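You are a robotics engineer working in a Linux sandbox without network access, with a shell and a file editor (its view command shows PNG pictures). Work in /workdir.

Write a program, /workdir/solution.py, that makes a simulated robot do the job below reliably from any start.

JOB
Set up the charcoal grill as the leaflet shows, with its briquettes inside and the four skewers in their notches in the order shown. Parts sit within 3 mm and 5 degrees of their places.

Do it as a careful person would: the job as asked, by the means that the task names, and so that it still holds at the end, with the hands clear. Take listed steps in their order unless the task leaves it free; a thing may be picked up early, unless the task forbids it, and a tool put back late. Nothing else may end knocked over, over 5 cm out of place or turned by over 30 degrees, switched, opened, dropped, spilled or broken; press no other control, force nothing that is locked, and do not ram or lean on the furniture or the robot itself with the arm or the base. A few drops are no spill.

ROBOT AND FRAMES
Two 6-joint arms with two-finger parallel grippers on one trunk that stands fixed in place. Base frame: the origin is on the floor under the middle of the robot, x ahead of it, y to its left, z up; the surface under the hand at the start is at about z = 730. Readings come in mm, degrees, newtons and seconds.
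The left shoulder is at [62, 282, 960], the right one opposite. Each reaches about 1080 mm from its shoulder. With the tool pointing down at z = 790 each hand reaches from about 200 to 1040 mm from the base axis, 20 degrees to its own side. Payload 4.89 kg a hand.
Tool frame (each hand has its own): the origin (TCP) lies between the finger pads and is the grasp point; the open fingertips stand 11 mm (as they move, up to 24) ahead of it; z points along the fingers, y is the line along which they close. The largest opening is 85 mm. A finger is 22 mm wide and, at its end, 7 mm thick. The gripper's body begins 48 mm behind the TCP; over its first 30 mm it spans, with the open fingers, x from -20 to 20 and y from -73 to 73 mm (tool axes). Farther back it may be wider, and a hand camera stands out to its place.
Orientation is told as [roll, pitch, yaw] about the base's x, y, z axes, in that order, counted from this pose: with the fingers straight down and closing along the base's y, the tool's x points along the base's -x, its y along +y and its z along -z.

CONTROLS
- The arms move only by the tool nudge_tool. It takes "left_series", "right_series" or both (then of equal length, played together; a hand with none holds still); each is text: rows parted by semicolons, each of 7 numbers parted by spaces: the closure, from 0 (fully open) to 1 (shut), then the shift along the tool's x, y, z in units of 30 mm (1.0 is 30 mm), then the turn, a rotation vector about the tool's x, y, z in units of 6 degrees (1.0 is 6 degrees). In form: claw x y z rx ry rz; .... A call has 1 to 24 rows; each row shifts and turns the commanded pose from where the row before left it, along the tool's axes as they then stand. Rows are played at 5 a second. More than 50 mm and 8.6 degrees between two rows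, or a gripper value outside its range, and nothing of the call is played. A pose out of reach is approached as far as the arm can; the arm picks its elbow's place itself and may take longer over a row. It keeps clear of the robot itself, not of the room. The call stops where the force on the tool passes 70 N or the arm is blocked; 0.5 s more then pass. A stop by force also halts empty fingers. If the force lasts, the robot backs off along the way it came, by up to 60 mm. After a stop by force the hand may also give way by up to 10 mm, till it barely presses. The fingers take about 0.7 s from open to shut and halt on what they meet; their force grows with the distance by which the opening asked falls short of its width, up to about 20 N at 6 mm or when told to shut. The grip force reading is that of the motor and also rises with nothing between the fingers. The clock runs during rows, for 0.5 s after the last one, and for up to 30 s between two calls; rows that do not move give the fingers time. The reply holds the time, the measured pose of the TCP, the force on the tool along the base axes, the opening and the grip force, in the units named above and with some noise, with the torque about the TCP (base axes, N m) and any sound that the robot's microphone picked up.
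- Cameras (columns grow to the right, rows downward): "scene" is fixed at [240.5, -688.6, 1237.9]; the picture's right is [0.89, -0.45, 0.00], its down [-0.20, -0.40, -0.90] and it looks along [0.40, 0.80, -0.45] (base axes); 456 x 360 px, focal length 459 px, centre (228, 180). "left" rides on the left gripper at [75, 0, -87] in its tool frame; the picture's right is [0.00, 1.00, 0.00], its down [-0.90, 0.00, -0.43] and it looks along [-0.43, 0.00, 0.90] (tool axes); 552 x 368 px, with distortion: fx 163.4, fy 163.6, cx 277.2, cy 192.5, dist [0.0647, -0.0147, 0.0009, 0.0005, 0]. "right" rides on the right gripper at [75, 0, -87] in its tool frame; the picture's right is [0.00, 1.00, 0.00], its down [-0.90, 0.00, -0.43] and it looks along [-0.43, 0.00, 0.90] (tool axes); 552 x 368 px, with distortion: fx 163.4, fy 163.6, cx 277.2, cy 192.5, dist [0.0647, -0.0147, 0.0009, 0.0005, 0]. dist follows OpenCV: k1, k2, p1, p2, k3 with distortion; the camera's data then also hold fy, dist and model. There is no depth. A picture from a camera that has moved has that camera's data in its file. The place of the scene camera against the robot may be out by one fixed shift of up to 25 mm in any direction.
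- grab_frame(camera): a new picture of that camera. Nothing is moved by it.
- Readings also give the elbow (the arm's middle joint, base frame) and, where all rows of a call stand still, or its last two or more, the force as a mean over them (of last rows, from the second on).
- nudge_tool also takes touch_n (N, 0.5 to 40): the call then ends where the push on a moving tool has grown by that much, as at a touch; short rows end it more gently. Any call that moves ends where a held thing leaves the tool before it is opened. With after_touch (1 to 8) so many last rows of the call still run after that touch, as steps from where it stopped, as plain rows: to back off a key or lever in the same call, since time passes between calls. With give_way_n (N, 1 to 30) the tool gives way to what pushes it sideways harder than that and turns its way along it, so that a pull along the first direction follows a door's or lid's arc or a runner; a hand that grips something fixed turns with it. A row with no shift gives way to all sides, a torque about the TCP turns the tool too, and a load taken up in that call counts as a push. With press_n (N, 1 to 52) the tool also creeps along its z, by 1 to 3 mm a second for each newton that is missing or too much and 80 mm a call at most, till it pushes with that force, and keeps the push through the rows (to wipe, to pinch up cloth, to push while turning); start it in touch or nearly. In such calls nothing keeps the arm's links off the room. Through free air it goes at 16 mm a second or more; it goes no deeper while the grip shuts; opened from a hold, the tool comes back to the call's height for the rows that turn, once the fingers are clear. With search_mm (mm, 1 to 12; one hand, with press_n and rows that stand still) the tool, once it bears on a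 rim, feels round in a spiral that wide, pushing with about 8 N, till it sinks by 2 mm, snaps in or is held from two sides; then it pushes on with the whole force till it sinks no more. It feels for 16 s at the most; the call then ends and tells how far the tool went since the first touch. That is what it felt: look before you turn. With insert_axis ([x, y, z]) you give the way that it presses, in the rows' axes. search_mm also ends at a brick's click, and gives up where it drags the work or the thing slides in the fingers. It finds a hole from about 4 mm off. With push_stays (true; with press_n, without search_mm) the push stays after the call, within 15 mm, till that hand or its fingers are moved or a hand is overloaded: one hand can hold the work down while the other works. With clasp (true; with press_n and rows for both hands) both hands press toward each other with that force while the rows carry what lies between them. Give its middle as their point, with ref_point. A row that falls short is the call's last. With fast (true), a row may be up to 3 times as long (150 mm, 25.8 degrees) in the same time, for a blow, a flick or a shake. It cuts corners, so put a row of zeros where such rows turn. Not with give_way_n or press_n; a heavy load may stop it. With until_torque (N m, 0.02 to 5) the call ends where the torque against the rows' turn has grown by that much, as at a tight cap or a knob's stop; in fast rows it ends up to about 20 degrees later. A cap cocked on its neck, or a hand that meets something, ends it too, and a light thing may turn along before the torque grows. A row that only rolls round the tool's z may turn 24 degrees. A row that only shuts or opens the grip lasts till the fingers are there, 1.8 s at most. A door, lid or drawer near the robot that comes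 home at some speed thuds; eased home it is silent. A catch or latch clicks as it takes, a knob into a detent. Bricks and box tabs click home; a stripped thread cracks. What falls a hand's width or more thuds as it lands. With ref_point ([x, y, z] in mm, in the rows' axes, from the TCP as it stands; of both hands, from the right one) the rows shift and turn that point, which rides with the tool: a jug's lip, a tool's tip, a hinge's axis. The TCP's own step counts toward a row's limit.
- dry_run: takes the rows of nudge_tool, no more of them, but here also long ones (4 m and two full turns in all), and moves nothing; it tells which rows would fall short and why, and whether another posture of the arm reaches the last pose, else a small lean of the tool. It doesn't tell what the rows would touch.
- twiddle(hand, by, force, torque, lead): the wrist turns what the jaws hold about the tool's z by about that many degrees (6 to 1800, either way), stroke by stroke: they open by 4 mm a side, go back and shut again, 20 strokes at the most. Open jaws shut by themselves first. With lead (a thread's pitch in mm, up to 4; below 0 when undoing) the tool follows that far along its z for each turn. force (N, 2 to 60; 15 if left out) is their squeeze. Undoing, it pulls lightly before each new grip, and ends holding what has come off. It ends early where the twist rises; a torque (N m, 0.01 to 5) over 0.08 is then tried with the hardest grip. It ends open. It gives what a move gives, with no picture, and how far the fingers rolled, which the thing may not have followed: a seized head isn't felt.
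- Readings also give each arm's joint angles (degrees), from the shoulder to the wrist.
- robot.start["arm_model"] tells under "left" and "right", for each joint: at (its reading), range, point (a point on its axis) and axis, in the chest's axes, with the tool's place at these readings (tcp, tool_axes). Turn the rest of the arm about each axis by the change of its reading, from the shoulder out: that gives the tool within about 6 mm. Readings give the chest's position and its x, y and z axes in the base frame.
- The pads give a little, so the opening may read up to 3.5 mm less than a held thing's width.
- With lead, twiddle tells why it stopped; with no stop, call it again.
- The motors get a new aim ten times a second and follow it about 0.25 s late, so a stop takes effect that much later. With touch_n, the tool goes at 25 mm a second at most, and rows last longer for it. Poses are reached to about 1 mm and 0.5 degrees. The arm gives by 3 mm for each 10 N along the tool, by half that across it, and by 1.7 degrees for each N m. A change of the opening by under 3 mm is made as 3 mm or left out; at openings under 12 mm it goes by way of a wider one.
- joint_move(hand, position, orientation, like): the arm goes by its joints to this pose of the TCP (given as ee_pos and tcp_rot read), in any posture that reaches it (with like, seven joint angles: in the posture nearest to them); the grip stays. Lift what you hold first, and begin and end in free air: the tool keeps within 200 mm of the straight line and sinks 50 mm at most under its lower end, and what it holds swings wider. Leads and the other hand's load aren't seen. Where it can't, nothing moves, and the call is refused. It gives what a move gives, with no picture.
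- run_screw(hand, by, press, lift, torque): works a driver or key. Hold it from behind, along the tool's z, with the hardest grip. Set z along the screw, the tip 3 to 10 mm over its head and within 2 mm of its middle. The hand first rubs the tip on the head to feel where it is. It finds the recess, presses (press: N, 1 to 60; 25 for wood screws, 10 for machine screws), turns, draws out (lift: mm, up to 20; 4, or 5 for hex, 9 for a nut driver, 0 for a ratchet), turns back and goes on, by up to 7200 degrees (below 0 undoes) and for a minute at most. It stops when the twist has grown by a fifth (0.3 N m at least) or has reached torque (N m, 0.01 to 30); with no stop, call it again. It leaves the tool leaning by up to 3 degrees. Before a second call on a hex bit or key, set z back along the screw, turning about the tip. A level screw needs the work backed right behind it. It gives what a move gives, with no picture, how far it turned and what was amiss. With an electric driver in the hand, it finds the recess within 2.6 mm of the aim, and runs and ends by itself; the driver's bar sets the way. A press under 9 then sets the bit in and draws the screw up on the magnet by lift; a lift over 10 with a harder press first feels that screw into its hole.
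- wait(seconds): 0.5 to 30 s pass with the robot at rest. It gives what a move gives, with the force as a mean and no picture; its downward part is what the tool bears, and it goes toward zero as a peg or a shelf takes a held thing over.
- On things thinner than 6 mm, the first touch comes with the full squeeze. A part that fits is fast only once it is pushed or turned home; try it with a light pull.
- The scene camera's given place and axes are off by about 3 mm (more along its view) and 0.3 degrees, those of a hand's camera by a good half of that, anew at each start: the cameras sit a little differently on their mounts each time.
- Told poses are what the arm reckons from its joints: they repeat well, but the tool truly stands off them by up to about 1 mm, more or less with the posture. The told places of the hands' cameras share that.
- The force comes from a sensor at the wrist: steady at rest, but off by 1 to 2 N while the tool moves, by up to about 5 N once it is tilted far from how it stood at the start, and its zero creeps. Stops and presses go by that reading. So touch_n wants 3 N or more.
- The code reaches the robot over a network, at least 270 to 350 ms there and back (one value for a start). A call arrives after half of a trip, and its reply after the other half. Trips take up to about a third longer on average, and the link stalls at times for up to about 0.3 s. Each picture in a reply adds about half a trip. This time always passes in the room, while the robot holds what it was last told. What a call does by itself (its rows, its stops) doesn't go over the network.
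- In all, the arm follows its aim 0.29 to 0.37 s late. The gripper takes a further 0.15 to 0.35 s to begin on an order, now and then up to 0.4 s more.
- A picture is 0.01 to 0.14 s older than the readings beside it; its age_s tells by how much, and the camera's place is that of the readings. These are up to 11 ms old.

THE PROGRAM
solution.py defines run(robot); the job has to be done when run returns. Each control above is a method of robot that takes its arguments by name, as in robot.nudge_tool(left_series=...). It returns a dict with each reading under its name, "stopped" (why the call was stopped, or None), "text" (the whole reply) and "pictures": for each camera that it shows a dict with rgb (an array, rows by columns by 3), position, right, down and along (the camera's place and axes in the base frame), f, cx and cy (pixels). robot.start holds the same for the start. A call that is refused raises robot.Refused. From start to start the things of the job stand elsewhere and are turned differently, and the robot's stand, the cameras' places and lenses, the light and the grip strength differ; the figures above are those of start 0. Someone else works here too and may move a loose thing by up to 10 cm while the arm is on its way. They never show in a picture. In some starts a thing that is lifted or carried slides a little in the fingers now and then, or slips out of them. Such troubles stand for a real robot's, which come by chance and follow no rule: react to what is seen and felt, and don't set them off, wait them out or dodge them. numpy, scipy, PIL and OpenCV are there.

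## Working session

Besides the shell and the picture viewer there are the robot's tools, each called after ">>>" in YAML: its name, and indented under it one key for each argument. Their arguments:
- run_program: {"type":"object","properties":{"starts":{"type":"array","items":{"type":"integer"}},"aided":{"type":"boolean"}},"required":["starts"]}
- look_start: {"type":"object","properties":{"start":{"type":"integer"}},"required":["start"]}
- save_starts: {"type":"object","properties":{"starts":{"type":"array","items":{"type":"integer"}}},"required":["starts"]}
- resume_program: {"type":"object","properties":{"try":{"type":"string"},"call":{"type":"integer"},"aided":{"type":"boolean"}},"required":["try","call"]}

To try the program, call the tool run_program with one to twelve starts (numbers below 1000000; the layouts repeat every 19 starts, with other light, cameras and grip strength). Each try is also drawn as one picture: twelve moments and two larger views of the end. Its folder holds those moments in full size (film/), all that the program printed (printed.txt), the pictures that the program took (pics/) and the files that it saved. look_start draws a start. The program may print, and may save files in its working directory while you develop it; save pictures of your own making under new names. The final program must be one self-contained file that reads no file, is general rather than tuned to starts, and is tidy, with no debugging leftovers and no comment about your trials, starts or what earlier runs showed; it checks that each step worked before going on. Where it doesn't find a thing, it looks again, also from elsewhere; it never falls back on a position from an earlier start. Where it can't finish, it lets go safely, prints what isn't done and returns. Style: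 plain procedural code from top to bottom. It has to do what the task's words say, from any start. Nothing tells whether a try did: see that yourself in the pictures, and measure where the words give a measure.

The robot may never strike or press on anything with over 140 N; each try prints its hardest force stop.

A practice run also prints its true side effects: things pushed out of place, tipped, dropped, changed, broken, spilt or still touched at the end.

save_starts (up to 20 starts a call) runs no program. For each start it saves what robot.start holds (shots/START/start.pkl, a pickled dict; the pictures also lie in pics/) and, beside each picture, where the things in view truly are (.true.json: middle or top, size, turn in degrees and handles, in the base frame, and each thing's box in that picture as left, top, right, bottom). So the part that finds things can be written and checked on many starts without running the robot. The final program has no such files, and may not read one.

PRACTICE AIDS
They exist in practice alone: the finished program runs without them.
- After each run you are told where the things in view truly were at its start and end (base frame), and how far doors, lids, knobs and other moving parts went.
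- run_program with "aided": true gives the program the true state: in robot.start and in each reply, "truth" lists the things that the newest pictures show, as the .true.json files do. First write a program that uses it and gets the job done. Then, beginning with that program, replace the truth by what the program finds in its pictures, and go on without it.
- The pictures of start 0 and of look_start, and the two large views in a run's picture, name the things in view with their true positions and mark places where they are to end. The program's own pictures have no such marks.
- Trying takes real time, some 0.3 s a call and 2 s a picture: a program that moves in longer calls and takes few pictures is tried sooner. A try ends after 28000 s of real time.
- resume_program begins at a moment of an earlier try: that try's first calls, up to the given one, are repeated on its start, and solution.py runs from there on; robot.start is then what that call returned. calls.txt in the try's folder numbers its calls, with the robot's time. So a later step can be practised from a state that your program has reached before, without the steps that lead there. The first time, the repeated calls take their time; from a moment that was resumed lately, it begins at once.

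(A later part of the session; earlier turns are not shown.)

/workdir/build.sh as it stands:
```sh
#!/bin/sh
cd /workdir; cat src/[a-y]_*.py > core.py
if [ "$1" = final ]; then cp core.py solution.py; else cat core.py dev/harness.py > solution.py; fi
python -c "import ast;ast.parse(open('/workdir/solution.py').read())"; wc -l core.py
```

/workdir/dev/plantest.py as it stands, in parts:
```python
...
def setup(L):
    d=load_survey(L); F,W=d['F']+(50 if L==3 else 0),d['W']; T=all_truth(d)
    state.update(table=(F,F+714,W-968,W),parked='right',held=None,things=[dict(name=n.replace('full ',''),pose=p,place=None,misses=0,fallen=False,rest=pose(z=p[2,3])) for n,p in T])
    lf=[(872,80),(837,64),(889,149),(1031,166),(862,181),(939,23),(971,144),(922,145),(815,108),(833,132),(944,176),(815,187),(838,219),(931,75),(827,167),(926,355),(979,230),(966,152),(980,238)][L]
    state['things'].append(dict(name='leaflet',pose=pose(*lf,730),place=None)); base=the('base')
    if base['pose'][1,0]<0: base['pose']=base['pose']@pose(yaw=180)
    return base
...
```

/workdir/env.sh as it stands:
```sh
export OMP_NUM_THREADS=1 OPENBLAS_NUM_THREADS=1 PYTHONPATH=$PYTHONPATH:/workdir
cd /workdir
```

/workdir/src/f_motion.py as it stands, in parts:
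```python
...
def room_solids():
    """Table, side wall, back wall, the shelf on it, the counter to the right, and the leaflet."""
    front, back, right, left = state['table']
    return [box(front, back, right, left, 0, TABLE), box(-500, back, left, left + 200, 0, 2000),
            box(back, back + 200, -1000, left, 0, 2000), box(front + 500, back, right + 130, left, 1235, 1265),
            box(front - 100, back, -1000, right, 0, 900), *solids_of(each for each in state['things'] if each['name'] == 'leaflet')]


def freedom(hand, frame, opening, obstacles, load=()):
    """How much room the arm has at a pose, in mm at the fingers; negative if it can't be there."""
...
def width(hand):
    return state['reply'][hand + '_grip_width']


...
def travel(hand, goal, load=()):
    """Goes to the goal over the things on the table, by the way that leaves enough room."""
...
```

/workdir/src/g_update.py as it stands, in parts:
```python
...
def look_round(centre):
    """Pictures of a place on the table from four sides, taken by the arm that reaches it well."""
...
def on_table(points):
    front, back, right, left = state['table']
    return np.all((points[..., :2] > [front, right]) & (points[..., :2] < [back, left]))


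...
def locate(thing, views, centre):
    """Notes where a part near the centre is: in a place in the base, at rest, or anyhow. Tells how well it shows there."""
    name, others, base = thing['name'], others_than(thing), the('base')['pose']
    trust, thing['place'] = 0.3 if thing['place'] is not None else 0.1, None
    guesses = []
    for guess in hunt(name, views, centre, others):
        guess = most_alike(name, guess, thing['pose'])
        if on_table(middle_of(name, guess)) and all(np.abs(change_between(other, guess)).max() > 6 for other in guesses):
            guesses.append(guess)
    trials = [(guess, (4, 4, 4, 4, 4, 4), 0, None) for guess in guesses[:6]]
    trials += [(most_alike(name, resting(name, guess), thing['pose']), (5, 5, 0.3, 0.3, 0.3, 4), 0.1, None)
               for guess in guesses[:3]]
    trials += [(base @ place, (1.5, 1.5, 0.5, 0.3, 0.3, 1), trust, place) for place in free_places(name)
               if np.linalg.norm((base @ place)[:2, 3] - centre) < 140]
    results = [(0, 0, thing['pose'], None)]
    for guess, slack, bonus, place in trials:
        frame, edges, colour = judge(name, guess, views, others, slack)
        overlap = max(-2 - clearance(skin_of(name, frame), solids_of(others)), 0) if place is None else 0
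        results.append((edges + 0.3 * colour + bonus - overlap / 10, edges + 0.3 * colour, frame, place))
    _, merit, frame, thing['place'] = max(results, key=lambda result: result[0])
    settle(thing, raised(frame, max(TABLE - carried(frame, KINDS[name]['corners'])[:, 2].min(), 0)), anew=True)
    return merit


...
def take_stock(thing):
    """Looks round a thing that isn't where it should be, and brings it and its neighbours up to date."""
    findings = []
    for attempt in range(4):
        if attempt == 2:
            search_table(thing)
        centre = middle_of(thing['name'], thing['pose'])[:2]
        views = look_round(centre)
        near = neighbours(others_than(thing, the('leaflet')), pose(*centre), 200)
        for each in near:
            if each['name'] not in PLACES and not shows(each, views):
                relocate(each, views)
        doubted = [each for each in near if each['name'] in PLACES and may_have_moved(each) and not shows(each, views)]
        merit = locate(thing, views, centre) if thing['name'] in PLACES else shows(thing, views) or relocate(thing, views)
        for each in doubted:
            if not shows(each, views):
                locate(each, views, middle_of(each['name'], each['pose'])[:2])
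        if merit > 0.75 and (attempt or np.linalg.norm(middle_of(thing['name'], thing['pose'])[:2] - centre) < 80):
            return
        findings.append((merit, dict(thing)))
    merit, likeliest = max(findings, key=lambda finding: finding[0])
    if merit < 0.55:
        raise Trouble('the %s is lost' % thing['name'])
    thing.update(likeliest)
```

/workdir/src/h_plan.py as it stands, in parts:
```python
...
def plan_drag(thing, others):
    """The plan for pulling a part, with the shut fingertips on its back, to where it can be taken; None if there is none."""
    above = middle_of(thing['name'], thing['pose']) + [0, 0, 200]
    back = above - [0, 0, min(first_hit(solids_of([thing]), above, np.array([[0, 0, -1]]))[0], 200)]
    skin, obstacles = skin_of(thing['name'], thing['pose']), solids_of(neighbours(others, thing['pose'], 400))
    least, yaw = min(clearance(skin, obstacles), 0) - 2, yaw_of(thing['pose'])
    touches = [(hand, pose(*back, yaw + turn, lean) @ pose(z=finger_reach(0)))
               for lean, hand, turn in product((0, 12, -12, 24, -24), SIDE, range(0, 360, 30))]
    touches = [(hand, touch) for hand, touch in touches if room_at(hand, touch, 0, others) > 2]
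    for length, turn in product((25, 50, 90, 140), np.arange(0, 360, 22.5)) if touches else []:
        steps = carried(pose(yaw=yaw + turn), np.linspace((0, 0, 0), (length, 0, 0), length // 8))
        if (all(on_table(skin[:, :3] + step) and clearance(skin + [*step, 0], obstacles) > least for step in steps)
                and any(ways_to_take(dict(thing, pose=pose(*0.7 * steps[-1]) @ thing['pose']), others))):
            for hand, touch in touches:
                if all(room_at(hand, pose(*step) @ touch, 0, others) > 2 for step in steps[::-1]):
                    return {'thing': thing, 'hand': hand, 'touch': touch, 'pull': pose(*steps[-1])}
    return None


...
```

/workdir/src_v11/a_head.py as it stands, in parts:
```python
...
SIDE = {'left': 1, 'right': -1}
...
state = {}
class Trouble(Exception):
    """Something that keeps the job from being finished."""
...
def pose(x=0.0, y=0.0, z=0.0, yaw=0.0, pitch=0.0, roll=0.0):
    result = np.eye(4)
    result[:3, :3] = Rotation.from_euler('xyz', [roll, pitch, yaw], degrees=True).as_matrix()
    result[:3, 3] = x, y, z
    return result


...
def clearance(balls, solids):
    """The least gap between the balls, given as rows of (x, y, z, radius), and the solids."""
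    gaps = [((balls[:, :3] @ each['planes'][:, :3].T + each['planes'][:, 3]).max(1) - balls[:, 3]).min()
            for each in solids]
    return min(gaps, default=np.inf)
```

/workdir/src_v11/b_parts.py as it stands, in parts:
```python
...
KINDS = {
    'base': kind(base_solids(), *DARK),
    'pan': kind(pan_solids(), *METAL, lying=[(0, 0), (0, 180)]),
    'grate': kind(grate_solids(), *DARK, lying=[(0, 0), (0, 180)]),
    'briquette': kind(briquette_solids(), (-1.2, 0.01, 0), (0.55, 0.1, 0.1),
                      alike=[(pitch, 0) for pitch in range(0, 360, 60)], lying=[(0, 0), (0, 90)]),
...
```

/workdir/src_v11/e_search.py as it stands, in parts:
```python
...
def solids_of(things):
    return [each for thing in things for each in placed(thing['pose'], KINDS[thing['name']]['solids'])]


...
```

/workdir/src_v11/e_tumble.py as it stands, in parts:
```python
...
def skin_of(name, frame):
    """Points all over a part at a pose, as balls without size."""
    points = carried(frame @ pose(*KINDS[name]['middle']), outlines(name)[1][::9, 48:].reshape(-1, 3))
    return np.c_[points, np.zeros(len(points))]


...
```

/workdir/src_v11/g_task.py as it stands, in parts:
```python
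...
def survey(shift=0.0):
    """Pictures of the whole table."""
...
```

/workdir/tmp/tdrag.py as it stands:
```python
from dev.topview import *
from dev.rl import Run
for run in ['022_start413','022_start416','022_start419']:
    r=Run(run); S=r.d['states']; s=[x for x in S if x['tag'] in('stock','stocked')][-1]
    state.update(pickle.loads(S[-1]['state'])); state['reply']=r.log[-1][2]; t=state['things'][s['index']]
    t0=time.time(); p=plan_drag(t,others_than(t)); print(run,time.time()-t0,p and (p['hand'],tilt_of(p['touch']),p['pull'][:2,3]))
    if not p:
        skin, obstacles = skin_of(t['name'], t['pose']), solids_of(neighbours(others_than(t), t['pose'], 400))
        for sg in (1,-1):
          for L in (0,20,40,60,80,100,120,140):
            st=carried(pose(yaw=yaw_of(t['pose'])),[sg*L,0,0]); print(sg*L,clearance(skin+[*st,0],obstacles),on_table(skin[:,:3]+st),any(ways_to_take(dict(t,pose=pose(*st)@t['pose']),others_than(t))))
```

```bash
cd /workdir && . ./env.sh && cat > tmp/e.py <<'E'
from dev.sub import sub
sub('src/h_plan.py',
('''        if (all(on_table(skin[:, :3] + step) and clearance(skin + [*step, 0], obstacles) > least for step in steps)
''','''        if (on_table((skin[:, :3] + back) / 2 + steps[-1]) and all(clearance(skin + [*step, 0], obstacles) > least for step in steps)
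'''))
E
python tmp/e.py; python tmp/tdrag.py; awk '/DROPPED pepper/{f=1} f' runs/022_start423/log.txt | grep -v " look \|  fit " | cut -c1-200 | head -90
```

```text
022_start413 9.434513092041016 ('left', np.float64(23.999999999999975), array([ 18.32, -46.52]))
022_start416 7.405046701431274 ('left', np.float64(0.0), array([-139.99,   -1.72]))
022_start419 7.254580974578857 ('left', np.float64(12.000000000000018), array([-47.39, -15.94]))
[545 1286s] !! DROPPED pepper row 5 [620.8, 56.1, 890.7]
[545 1289s]  let go at [-66.3 -0. 145.7 -0.4 -0.2 -90. ] F [-0.9, 0.8, 0.7]
[548 1295s] !! TAKE STOCK pepper [621.6 62.1 730. -0.2 -0.2 -3.2]
[558 1321s]   judge4 tomato d [-0.1 -0. 0.7 0. 0.1 0.1] 0.92 0.51 ERR [0.1 0.2 0.7] -0.2 tilt 23/0.1 [629.1 194.2 829.7 0.1 -0.1 -3.2]
[558 1321s]   judge4 shallot d [0.1 -0.1 0.2 0. 0. 0.1] 0.92 0.58 ERR [-0.2 0.2 0.1] -0.1 tilt 23/0.2 [626.8 150.2 829.1 0.1 -0.1 -3.1]
[558 1321s]   judge4 garlic d [-0.5 0.4 0.3 0. 0. 0.3] 0.78 0.53 [623.8 106.8 829.1 0.1 -0.1 -3. ]
[558 1321s]  locate pepper [621.6 62.1 730. -0.2 -0.2 -3.2] 
[558 1321s]   judge4 pepper d [-0.2 1. 3. -3.6 4.3 2.7] 0.67 0.26 [598.6 15. 774.9 -4.7 -5.9 -0.7]
[558 1321s]   judge4 pepper d [7.4 -0.4 -3.8 -1.8 -5.1 2.4] 0.54 0.25 [592.9 16. 767.4 -1.5 4.2 0.1]
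[558 1321s]   judge4 pepper d [6. 2.4 3.9 -0.9 0.5 0.3] 0.58 0.23 [585.2 15.3 762.5 -1.6 0.1 0.7]
[558 1321s]   judge4 pepper d [-6.2 -2.3 -2.2 1.6 -0. 1.7] 0.50 0.18 [596.5 8.5 756.4 2.1 18.4 -9.8]
[558 1321s]   judge4 pepper d [1.7 4. -2.2 0.7 -1.3 4.2] 0.47 0.29 [599.7 15.2 764.9 1.4 20.5 -7.4]
[558 1321s]   judge4 pepper d [-1.7 4.8 3.8 0.2 1.5 -1.3] 0.65 0.28 [599.2 14.5 758.2 0.7 0.5 -0.8]
[558 1321s]   judge4 pepper d [-0.3 0.5 0.1 0. 0.1 2.5] 0.64 0.28 [599. 14.4 758.1 0. 0.1 -0.8]
[558 1321s]   judge4 pepper d [6.1 1.9 0. 0. 0. 1.6] 0.56 0.29 [592.4 18.4 758. 0. 0. -0.8]
[558 1321s]   judge4 pepper d [5.7 3.5 0.1 0. 0. 0.5] 0.53 0.24 [584.8 16.3 758.1 0. 0. 0.9]
[558 1321s]   judge4 pepper d [5.4 -1.4 -0.2 0. -0.1 -0.3] 0.29 0.00 [627.1 60.8 828.6 0.1 -0.2 -3.5]
[558 1321s]  LOCATED pepper 0.29 [627.1 60.8 828.6 0.1 -0.2 -3.5] placed 
[569 1368s]   judge4 tomato d [-0.1 0. 0.6 0. -0.2 0. ] 0.96 0.50 ERR [0.1 0.3 0.4] -0.2 tilt 23/0.3 [629.1 194.3 829.4 0.1 -0.3 -3.2]
[569 1368s]   judge4 shallot d [0.1 -0.1 0.2 0. -0.2 0.1] 0.89 0.58 ERR [-0.2 0.2 -0. ] -0.2 tilt 23/0.3 [626.8 150.2 829. 0.1 -0.3 -3.2]
[569 1368s]   judge4 garlic d [-0.6 0.5 0.2 0. -0. 0.3] 0.78 0.53 [623.6 106.9 828.9 0.2 -0.1 -3. ]
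[569 1368s]  locate pepper [621.7 62.4 828.6 0.1 -0.1 -3.3] placed
[569 1368s]   judge4 pepper d [0.2 -0.1 0.3 1.9 -0.1 -0. ] 0.79 0.29 [599.5 15.2 767.3 2.7 0.4 -0.5]
[569 1368s]   judge4 pepper d [-1.2 2.3 -1. 1.4 5.6 -0.3] 0.69 0.28 [599.1 14.8 768.9 1.4 -4.9 -2. ]
[569 1368s]   judge4 pepper d [5.4 -0.7 2.1 2.2 3.7 -2. ] 0.52 0.20 [581.1 15.7 768.5 2.3 -5.2 0.8]
[569 1368s]   judge4 pepper d [2.7 3.5 -1.9 -2.2 6.5 -1.8] 0.60 0.24 [601.4 12.4 751.8 -2. 5.9 -2.5]
[569 1368s]   judge4 pepper d [-0.4 1.1 -2.7 -0.8 -3.2 0.1] 0.63 0.25 [624.2 15.8 765.1 -1.6 -0.6 -0.9]
[569 1368s]   judge4 pepper d [6.2 0.8 2.2 0.8 -0.3 -1.1] 0.48 0.19 [581.3 15.7 766.6 0.8 0.3 -0.6]
[569 1368s]   judge4 pepper d [0. 3. 0. -0. -0.1 -0.5] 0.62 0.34 [599.4 18.3 758. -0. -0.1 -0.9]
[569 1368s]   judge4 pepper d [-3. 2.1 0.1 -0. 0.1 1.1] 0.69 0.27 [597.2 14.6 758.1 -0. 0.1 -0.6]
[569 1368s]   judge4 pepper d [3.9 -0. 0.1 -0. -0. -2. ] 0.46 0.19 [579.9 16.3 758.1 -0. -0. 0.8]
[569 1368s]   judge4 pepper d [6.6 -1.1 -0.2 -0. 0.1 -0.4] 0.26 0.00 [628.2 61. 828.4 0.1 -0. -3.6]
[569 1368s]  LOCATED pepper 0.26 [628.2 61. 828.4 0.1 -0. -3.6] placed 
[595 1432s]   judge12 pepper d [-5. -4.4 0.3 0. 0. -2.3] 0.37 0.00 [521.6 -8.1 758.3 0. 0. 69.7]
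[595 1432s]   judge12 pepper d [-1.7 2.8 0.4 0. 0. -2.1] 0.27 0.00 [461.3 -141.2 758.4 0. 0. -2.1]
[595 1432s]   judge12 pepper d [3.2 -6.1 -0.3 -0. -0. 1.7] 0.25 0.00 [466.2 -30.1 757.7 -0. -0. 1.7]
[595 1432s]   judge12 pepper d [7.1 4.3 -0.8 -0. 0.1 -2.8] 0.25 0.00 [480.1 -37.7 757.2 -0. 0.1 -2.8]
[595 1432s] find pepper None
[595 1432s]   judge12 pepper d [-2.2 -3.8 0.1 0. -0. -1.5] 0.33 0.00 [525.8 -9.4 738.4 0. -0. 67.5]
[595 1432s]   judge12 pepper d [4. 5.2 -0.9 0. -0. 0.1] 0.32 0.00 [500.2 -38.2 737.4 0. -0. 9.1]
[595 1432s]   judge12 pepper d [4.1 2.5 0.4 0. -0.1 0.9] 0.44 0.01 [579. -5.6 738.6 0. -0.1 84.9]
[595 1432s]   judge12 pepper d [2.1 2.8 -0.2 -0. -0.1 -4. ] 0.30 0.00 [474.4 -38.8 738. -0. -0.1 8. ]
[595 1432s] find pepper None
[605 1470s]   judge4 tomato d [0.1 -0. 0.7 0. -0. 0.1] 0.92 0.51 ERR [0.3 0.1 0.5] -0.1 tilt 23/0.2 [629.3 194. 829.5 0.1 -0.1 -3.1]
[605 1470s]   judge4 shallot d [0.1 -0.1 0.4 0. -0. 0.1] 0.91 0.58 ERR [-0.2 0.1 0.2] -0.2 tilt 23/0.2 [626.8 150.1 829.2 0.1 -0.1 -3.2]
[605 1470s]   judge4 garlic d [-0.4 0.5 0.4 0. -0.1 0.3] 0.78 0.53 [623.8 106.7 829.1 0.1 -0.2 -3. ]
[605 1470s]  locate pepper [621.7 62.3 828.6 0.1 -0.1 -3.2] placed
[605 1470s]   judge4 pepper d [1.6 0.1 -0.5 -2.1 -1.3 0.1] 0.87 0.28 [599.5 15.4 766.7 -2.6 0.5 -0.4]
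[605 1470s]   judge4 pepper d [0.2 0.1 0.3 0.3 5.4 -1.5] 0.80 0.29 [599.4 15.2 767.8 0.1 -0.1 -0.5]
[605 1470s]   judge4 pepper d [-0.6 1.3 0.1 0.3 3.8 -1.1] 0.59 0.25 [610.4 15.4 773.3 1. -9.9 -1.8]
[605 1470s]   judge4 pepper d [11.6 -2.2 -0.1 0.1 1.4 0.6] 0.49 0.25 [595. 12.6 765.2 -1.4 -19. 6. ]
[605 1470s]   judge4 pepper d [-0.3 1.6 -3.3 -0.6 -6.3 -2.1] 0.62 0.29 [600.1 16.2 770. -1.1 7.4 -0.1]
[605 1470s]   judge4 pepper d [1.7 4.4 5.8 -1.7 0.2 -0. ] 0.77 0.28 [598.8 14.8 762.4 -1.3 4.1 -0.9]
[605 1470s]   judge4 pepper d [2.6 3.2 -0.1 -0. -0.1 -0.5] 0.70 0.34 [600.5 18.5 757.9 -0. -0.1 -1. ]
[605 1470s]   judge4 pepper d [0.3 3.3 -0. -0. -0.1 -1.8] 0.66 0.34 [599.4 18.4 758. -0. -0.1 -0.9]
[605 1470s]   judge4 pepper d [-1.3 4.1 -0.1 0. -0.1 -0. ] 0.57 0.32 [609.8 18.2 757.9 0. -0.1 -0.7]
[605 1470s]   judge4 pepper d [4.3 -0.4 -0.1 0. 0.1 0.5] 0.23 0.00 [626. 61.7 828.5 0.1 -0. -2.7]
[605 1470s]  LOCATED pepper 0.23 [626. 61.7 828.5 0.1 -0. -2.7] placed 
[616 1516s]   judge4 tomato d [-0.1 0. 0.7 0. 0. 0.1] 0.93 0.51 ERR [0.1 0.3 0.4] -0.2 tilt 23/0.1 [629.1 194.3 829.4 0.1 -0.1 -3.2]
[616 1516s]   judge4 shallot d [0. -0.1 0.2 0. 0.1 0.1] 0.87 0.59 ERR [-0.3 0.3 -0.1] -0.2 tilt 23/0.1 [626.8 150.3 828.9 0.1 0. -3.2]
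[616 1516s]   judge4 garlic d [-0.7 0.3 0.2 -0.1 -0. 0.2] 0.79 0.54 [623.6 106.8 828.8 0. -0.1 -3. ]
[616 1516s]  locate pepper [621.8 62.5 828.5 0.1 -0.1 -3.2] placed
[616 1516s]   judge4 pepper d [1.4 -1.3 0. 0.6 1.1 -2. ] 0.87 0.28 [598.9 15.2 767.5 -0.3 -0.2 -0.6]
[616 1516s]   judge4 pepper d [6.4 0.8 -0.4 1.3 -0.4 0.8] 0.61 0.26 [593.9 15.8 765.9 1.7 1.4 -0.1]
[616 1516s]   judge4 pepper d [-3.6 -0.3 -1.7 -0.3 4.7 2.8] 0.69 0.26 [610.7 14.9 769. 0.1 -5.3 -2.2]
[616 1516s]   judge4 pepper d [6.7 0.1 4.4 -1.2 3. -2.2] 0.49 0.20 [581.6 15.8 768.6 -0.1 -4.8 0.8]
[616 1516s]   judge4 pepper d [4.3 3.8 3.8 -1.8 1.1 1.3] 0.63 0.26 [595.1 15.1 768.3 -1.6 -6.4 -2.4]
[616 1516s]   judge4 pepper d [0.3 -0.3 -1.5 -1.6 -1.5 0.4] 0.74 0.27 [599.5 14.9 764. -2.4 5.8 -1. ]
[616 1516s]   judge4 pepper d [2.4 1.9 -0.1 0. -0.1 -2.3] 0.65 0.33 [599.8 18.4 757.9 0. -0.1 -0.9]
[616 1516s]   judge4 pepper d [3.7 3.2 -0. -0. -0. 0.4] 0.51 0.28 [591.2 18.2 758. -0. -0. -0.6]
[616 1516s]   judge4 pepper d [-7.5 2.8 -0. -0. -0.1 4.2] 0.55 0.31 [606.7 18.3 758. -0. -0.1 -0.8]
[616 1516s]   judge4 pepper d [-1.4 0.8 0.1 -0. 0. 0.1] 0.28 0.00 [620.5 63.4 828.6 0.1 -0.1 -3.1]
[616 1516s]  LOCATED pepper 0.28 [620.5 63.4 828.6 0.1 -0.1 -3.1] placed 
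[616 1516s] !! TROUBLE the pepper is lost
[616 1516s] real time 1919 cpu 189
```

```bash
cd /workdir && . ./env.sh && cat > tmp/e.py <<'E'
from dev.sub import sub
sub('src/g_update.py',
('''        overlap = max(-2 - clearance(skin_of(name, frame), solids_of(others)), 0) if place is None else 0
''','''        gap = max(clearance(skin_of(name, frame @ roll), solids_of(others)) for roll in KINDS[name]['rolls'])
        overlap = max(-2 - gap, 0) if place is None else 0
'''),
('''    if merit < 0.55:
        raise Trouble('the %s is lost' % thing['name'])
    thing.update(likeliest)''','''    if merit < 0.55:
        thing['place'] = None
        raise Trouble('the %s is lost' % thing['name'])
    thing.update(likeliest)'''))
E
python tmp/e.py; cat > dev/traveltest.py <<'E'
from dev.plantest import *
import dev.lab as lab
G=travel.__globals__
worst=[]
def play(hand,frames,**k):
    if frames:
        ob=room_solids(); worst.append(min(freedom(hand,f,width(hand),ob) for f in frames)); state['aim'][hand]=frames[-1]
G['play']=play; G['look']=lambda hand: state['aim'][hand]
rng=np.random.default_rng(0)
for L in map(int,sys.argv[1:]):
    base=setup(L); state.update(reply={h+'_grip_width':0 for h in SIDE},opening={},aim={'left':pose(500,290,1020),'right':pose(500,-150,1020)},parked=None)
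    worst.clear(); bad=0; off=[]
    f,b,r,l=state['table']
    try: survey()
    except Trouble as e: print('survey',e)
    w0=min(worst)
    for k in range(14):
        c=rng.uniform([f+20,r+80],[f+480,l-80])
        try: V=look_round(c); off.append(max(np.linalg.norm(v[:2,3]-c) for v in V))
        except Trouble as e: bad+=1; print(' ',c,e)
    print(L,np.array(state['table']),'survey %.1f'%w0,'worst %.1f'%min(worst),'bad',bad,np.sort(off).astype(int),flush=True)
E
(python dev/traveltest.py 0 1 2 3 4 5 6 7 8 9 > tmp/a.txt 2>&1 &); python dev/traveltest.py 10 11 12 13 14 15 16 17 18 > tmp/b.txt 2>&1; sleep 15; cat tmp/a.txt tmp/b.txt
```

```text
0 [ 379 1093 -373  595] survey 4.1 worst 2.5 bad 0 [ 19  19  19  20  20  20  20  20  20  20  20 133 162 260]
1 [ 329 1043 -373  595] survey 4.5 worst 2.1 bad 0 [19 20 20 20 20 20 20 20 20 20 22 62 65 70]
2 [ 379 1093 -323  645] survey 6.3 worst 2.0 bad 0 [ 19  20  20  20  20  20  20  20  20  31  88 111 123 177]
3 [ 529 1243 -323  645] survey 3.2 worst 2.2 bad 0 [ 20  20  20  20  20  20  34  82 134 147 198 215 285 302]
4 [ 379 1093 -373  595] survey 4.1 worst 2.1 bad 0 [19 19 19 19 20 20 20 20 20 20 20 20 27 68]
5 [ 429 1143 -373  595] survey 3.7 worst 2.2 bad 0 [ 19  19  20  20  20  20  20  20  21  26  47  49 107 173]
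6 [ 479 1193 -323  645] survey 2.6 worst 2.4 bad 0 [ 19  20  20  20  20  28  47  51  68  98 102 105 169 194]
7 [ 429 1143 -373  595] survey 3.7 worst 2.4 bad 0 [20 20 20 20 20 20 20 20 20 20 31 42 49 53]
8 [ 329 1043 -373  595] survey 4.5 worst 2.0 bad 0 [ 19  20  20  20  20  20  20  20  20  20  22 113 135 153]
9 [ 329 1043 -323  645] survey 7.0 worst 2.1 bad 0 [ 19  20  20  20  20  20  20  20  20  20  24  54 169 195]
10 [ 429 1143 -373  595] survey 3.7 worst 2.1 bad 0 [ 19  20  20  20  20  20  20  20  20  20  22 152 185 288]
11 [ 329 1043 -323  645] survey 7.0 worst 2.3 bad 0 [19 19 19 20 20 20 20 20 20 20 20 49 51 51]
12 [ 329 1043 -273  695] survey 9.5 worst 2.3 bad 0 [ 19  19  19  19  20  20  20  20  20  20  56  85  85 138]
13 [ 429 1143 -373  595] survey 3.7 worst 1.9 bad 0 [ 19  20  20  20  20  20  47  76 120 129 185 185 255 266]
14 [ 329 1043 -323  645] survey 7.0 worst 2.0 bad 0 [19 20 20 20 20 20 20 20 20 20 20 20 20 51]
15 [ 429 1143 -173  795] survey 2.0 worst 2.0 bad 0 [ 19  19  20  20  20  20  20  20  20  37  58  86 102 113]
16 [ 479 1193 -373  595] survey 3.4 worst 2.1 bad 0 [ 20  20  20  20  20  20  51  66  74  85 101 122 176 207]
17 [ 479 1193 -373  595] survey 3.4 worst 3.4 bad 0 [ 19  20  20  20  20  20  20  20  20  51  92  95 100 103]
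18 [ 479 1193 -273  695] survey 4.5 worst 2.2 bad 0 [ 19  19  20  20  20  20  20  20  20  23  28 104 118 154]
```

```bash
cd /workdir && . ./env.sh && ./build.sh final && (python -m pyflakes core.py 2>&1 | head -3); awk 'length>120{c++} END{print c}' core.py; grep -n '.\{125,\}' src/*.py | awk -F: '{print $1":"$2, length($0)-length($1)-length($2)-2}' | tr '\n' ';'; python - <<'E'
import ast,re,collections
src=open('core.py').read(); t=ast.parse(src)
names=collections.Counter(n.id for n in ast.walk(t) if isinstance(n,ast.Name) and isinstance(n.ctx,ast.Load))
print()
for n in t.body:
    if isinstance(n,ast.FunctionDef):
        if not names[n.name]: print('unused fn',n.name)
        used={x.id for x in ast.walk(n) if isinstance(x,ast.Name) and isinstance(x.ctx,ast.Load)}
        st={x.id for x in ast.walk(n) if isinstance(x,ast.Name) and isinstance(x.ctx,ast.Store)}|{a.arg for a in n.args.args}
        if st-used-{'_'}: print(n.name,'unused',st-used-{'_'})
        sh=st&{m.name for m in t.body if isinstance(m,ast.FunctionDef)}
        if sh: print(n.name,'shadows',sh)
    if isinstance(n,ast.Assign):
        for x in ast.walk(n.targets[0]):
            if isinstance(x,ast.Name) and not names[x.id]: print('unused',x.id)
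E
```

```text
1577 core.py
python3.13: No module named pyflakes
64
src/b_parts.py:74 128;src/b_parts.py:79 125;src/c_camera.py:46 125;src/c_camera.py:65 126;src/d_fit.py:72 135;src/d_fit.py:88 129;src/d_fit.py:103 133;src/e_search.py:65 126;src/e_search.py:75 135;src/e_search.py:88 148;src/e_search.py:126 128;src/e_tumble.py:32 129;src/e_tumble.py:61 140;src/e_tumble.py:68 140;src/e_tumble.py:74 127;src/e_tumble.py:87 145;src/e_tumble.py:97 141;src/e_tumble.py:99 129;src/e_tumble.py:106 158;src/f_motion.py:14 125;src/f_motion.py:31 126;src/f_motion.py:44 129;src/f_motion.py:54 132;src/f_motion.py:69 128;src/f_motion.py:156 130;src/g_update.py:33 125;src/g_update.py:55 126;src/g_update.py:115 143;src/h_plan.py:8 126;src/h_plan.py:15 130;src/h_plan.py:31 129;src/h_plan.py:41 128;src/h_plan.py:60 130;src/h_plan.py:61 134;src/h_plan.py:138 131;src/h_plan.py:151 125;src/h_plan.py:161 133;src/h_plan.py:177 127;src/h_plan.py:188 128;src/i_act.py:42 139;
solid shadows {'neighbours'}
align shadows {'width'}
measure_table unused {'x'}
sight shadows {'shows'}
shows unused {'colour'}
insert unused {'attempt'}
unused fn run
```

```bash
cd /workdir && . ./env.sh && grep -n '.\{121,\}' src/*.py | sed 's/^src\/\([a-z]_[a-z]\)[a-z]*.py:/\1:/'
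```

```text
b_p:74:    return [box(-110, 110, -58, 58, 0, 8)] + mirrored([box(-110, 110, 6, 34, 8, 17.5), box(-110, 110, 46, 58, 8, 17.5)], y=True)
b_p:79:    side = [box(-111, 111, 56, 64, 6, 25)] + [solid(slab(a, b, 56, 64, 25) + slab(c, d, 56, 64, 37)) for a, b, c, d in teeth]
c_c:46:    flat = cv2.undistortPoints(np.stack([columns, rows], -1).reshape(-1, 1, 2).astype(float), matrix, np.array(lens['dist']))
c_c:65:    return {'hand': hand, 'where': where, 'mount': mount, 'camera': where @ mount, 'lens': lens, 'rays': rays, 'image': image,
d_f:17:        shades.append(each['shade'] * np.sign(np.cross(ends[-1] - eye, starts[-1] - eye) @ (each['corners'].mean(0) - eye)))
d_f:33:    shifts = np.stack([((project(lens, carried(nudged(to_camera, 0.02 * step), points)) - pixels) * across).sum(1) / 0.02
d_f:37:                   - sample(view['image'], lines + side * along[:, None] - 0.6 * across[:, None]) for side in (-1, 0, 1))
d_f:43:    """The change of pose that brings the edge points onto the strongest contrast, and the share that then lies on some."""
d_f:72:        change = change + np.linalg.solve(weighted @ shifts + np.diag(slack ** -2.0), weighted @ miss + (centre - change) / slack ** 2)
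d_f:88:            shown = sample(view['free'], project(view['lens'], carried(to_camera, points))[None])[0] > 0.9 if len(points) else []
d_f:103:    """Fits a thing, with any further solids on it, to the views. The slack counts in the axes of the pivot, a frame on the thing."""
d_f:107:        results.append(fit_edges(lambda frame, eye: visible_edges(solids, eye, spacing, placed(inverse(frame), blockers)),
e_s:17:    """The views laid onto a level plane: per cell the edge direction (angle doubled, two layers) and the model's marks."""
e_s:26:        covered = np.isfinite(first_hit(placed(inverse(view['camera']), known), np.zeros(3), view['rays'].reshape(-1, 3)))
e_s:28:        weight = cv2.erode((sample(view['free'], pixels) * bare > 0.9).astype(np.float32), np.ones((5, 5))) * steepness ** 6
e_s:65:    weights, level = stencil(placed(rest, KINDS[name]['solids']), placed(rest, KINDS[name]['holes'] or KINDS[name]['solids']))
e_s:75:        a, b, colour = cv2.split(cv2.warpAffine(weights, cv2.getRotationMatrix2D((margin, margin), -float(yaw), 1), weights.shape[:2]))
e_s:88:                  + 200 * (1 - sample(view['free'], project(view['lens'], carried(inverse(view['camera']) @ frame, [[[0, 0, 10]]])))[0, 0]))[:count]
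e_s:126:        frame = max((frame @ pose(shift) for shift in range(-6, 7)), key=lambda each: colour_share(name, each, views, blockers))
e_t:32:    """What a view shows beyond the other things: the distance to an edge of each direction, the part's colour, and the depth."""
e_t:61:        points = seen[side] @ np.float32(turns.transpose(0, 2, 1) @ camera[:3, :3]) + np.float32(carried(inverse(camera), middles))[:, None]
e_t:68:        total += ((on_edge - 0.15) * shown[:, :48]).mean(1) + 0.6 * (each['colour'][y[:, 48:] // 2, x[:, 48:] // 2] * shown[:, 48:]).mean(1)
e_t:74:    depths = first_hit(solids_of(things), np.r_[centre, TABLE + 1e5], unit(np.c_[x.ravel(), y.ravel(), np.full(x.size, -1e5)]))
e_t:79:    """Poses in which the part may lie or lean near the centre, the likeliest first: random ones, bettered step by step."""
e_t:87:        cells = np.clip((points[..., :2] + np.float32(middles[:, None, :2] - centre + HUNT_REACH)) / CELL + 0.5, 0, len(heights) - 1).astype(int)
e_t:97:    turns = (turned(random.normal(0, random.choice([0, 8, 25], (count, 1)), (count, 3))) @ turned(random.uniform(0, [0, 0, 360], (count, 3)))
e_t:99:    scores = np.concatenate([rate(middles[first:first + 5000], turns[first:first + 5000], 6) for first in range(0, count, 5000)])
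e_t:106:            new_middles, new_turns = middles + steps[:, :3], turns @ turned(steps[:, 3:] * 80 / np.hypot(*[np.roll(np.ptp(skin, axis=0), k) for k in (1, 2)]))
f_m:14:    finger = np.vstack([balls_along((x, y + 3.8, tip + 3.8), (x, y + 3.8, tip + 38), 4.0, 8) for x in (-7.5, -2.5, 2.5, 7.5)]
f_m:31:    """The arm with its elbow up: heading, roll of the last joint, distance from shoulder to wrist, and its links as balls."""
f_m:44:    links = np.vstack([balls_along(elbow, outer, 60.0, 7), balls_along(outer, bend, 58.0, 3), balls_along(bend, wrist, 56.0, 3)])
f_m:54:            box(front - 100, back, -1000, right, 0, 900), *solids_of(each for each in state['things'] if each['name'] == 'leaflet')]
f_m:69:    tops = [top_of(thing) + 18 for thing in others_than(state['held'] and state['held']['thing']) if thing['name'] != 'leaflet']
f_m:95:    count = int(np.ceil(1.3 * max(np.linalg.norm(span[:3]) / step, (np.linalg.norm(span[3:5]) + abs(span[5])) / 8, 0.5)))
f_m:120:        rows = [' '.join('%.5f' % value for value in (closure, *change * [-1, 1, -1, -1, 1, -1] / [30, 30, 30, 6, 6, 6]))
f_m:156:    for way in ([], [np.r_[start[:3], end[3:]]], [np.r_[end[:3], start[3:]]], [np.r_[middle, start[2:]], np.r_[middle, end[2:]]]):
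f_m:185:    camera[:3, :3] = Rotation.from_matrix(np.transpose([picture['right'], picture['down'], picture['along']])).as_matrix()
g_u:11:    """Notes a thing's new pose, and with the base's that of all parts in it. Anew: its height and attitude have changed."""
g_u:33:    frame, edges = fit('base', levelled(base), views, slack, solids_of(neighbours(others_than(base, *fitted), base['pose'])),
g_u:55:    return min(pairs, key=lambda pair: np.linalg.norm(carried(pair[0], corners) - carried(pair[1], corners), axis=1).max())[1]
g_u:76:    """Notes where a part near the centre is: in a place in the base, at rest, or anyhow. Tells how well it shows there."""
g_u:82:        if on_table(middle_of(name, guess)) and all(np.abs(change_between(other, guess)).max() > 6 for other in guesses):
g_u:115:    frame, edges, colour = judge(thing['name'], levelled(thing) if thing['place'] is None else thing['pose'], views, others_than(thing), slack)
g_u:145:        merit = locate(thing, views, centre) if thing['name'] in PLACES else shows(thing, views) or relocate(thing, views)
h_p:8:    across: the part's width there; squeeze: the opening asked; tips: sideways leans that the part follows when it is gripped.
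h_p:15:    return [grasp(pose(roll=roll) @ pose(z=depth), across, opening, cost + more, squeeze) for depth, more in ((-7.5, 0), (-5, 2))]
h_p:31:    'short wall': wall_grasps(41.5) + [grasp(pose(0, 3.6 * side, z, roll=90 * side) @ pose(yaw=90), 83, 85, 3 + abs(z - 35) / 10)
h_p:41:# Each kind's places in the base's frame, how far above them it first comes near its guides, and how far above it may be let go.
h_p:60:            yield dict(each, take=pinch @ pose(roll=tip) @ back, hold=pinch @ back, pinch=pinch, cost=each['cost'] + abs(tip) / 4,
h_p:61:                       release=min(each['across'] + 10, each['opening']), load=carried(inverse(pinch @ back), KINDS[name]['corners']))
h_p:88:            options.append(dict(grip, take=flip @ grip['take'], flip=flip, thing=thing, hand=hand, roll=roll, cost=cost))
h_p:96:    """The best of the ways to take a thing, with the one of the targets to which it brings it; None if there is none."""
h_p:107:            room = min(room_at(hand, put, opening, others, plan['load']) for opening in (plan['across'], plan['release']))
h_p:138:    """The plan for putting a part down on the bare table, in the first of the attitudes that can be had; None if there is none."""
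h_p:151:    """The plan for pulling a part, with the shut fingertips on its back, to where it can be taken; None if there is none."""
h_p:161:        if (on_table((skin[:, :3] + back) / 2 + steps[-1]) and all(clearance(skin + [*step, 0], obstacles) > least for step in steps)
h_p:177:            plan = plan_relay(other, list(ways_to_take(other, others_than(other))), KINDS[other['name']]['rests'][:1], [thing])
h_p:184:    """The plan for a loose part of a kind. Parts of other kinds that have fallen onto the base are cleared off it first."""
h_p:188:        if thing['name'] != name and thing['fallen'] and clearance(skin_of(thing['name'], thing['pose']), hulls_of([base])) < 0:
h_p:193:        plan = plan_transfer(ways_to_take(thing, others_than(thing)), [base['pose'] @ place for place in free_places(name)])
i_a:42:    if play(hand, [drawn_back(hold, height) for height in np.linspace(above, 0, int(above / 4) + 2)[1:]], touch_n=6) or not close_on(plan):
i_a:57:    far, far_edges = max((fit(name, pose(*sunk * down) @ plan['taken'], own, (5, 0.3, 4, 0.3, 4, 0.3), pivot=plan['pinch'])
i_a:66:    """The legs by which a part goes in, each as (x, y, z, pitch, roll) against its place and whether it stops at a touch.
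i_a:132:                frames += [goal(*row) for row in np.linspace(last, step, int(np.linalg.norm(step - last) / pace) + 2)[1:]]
```

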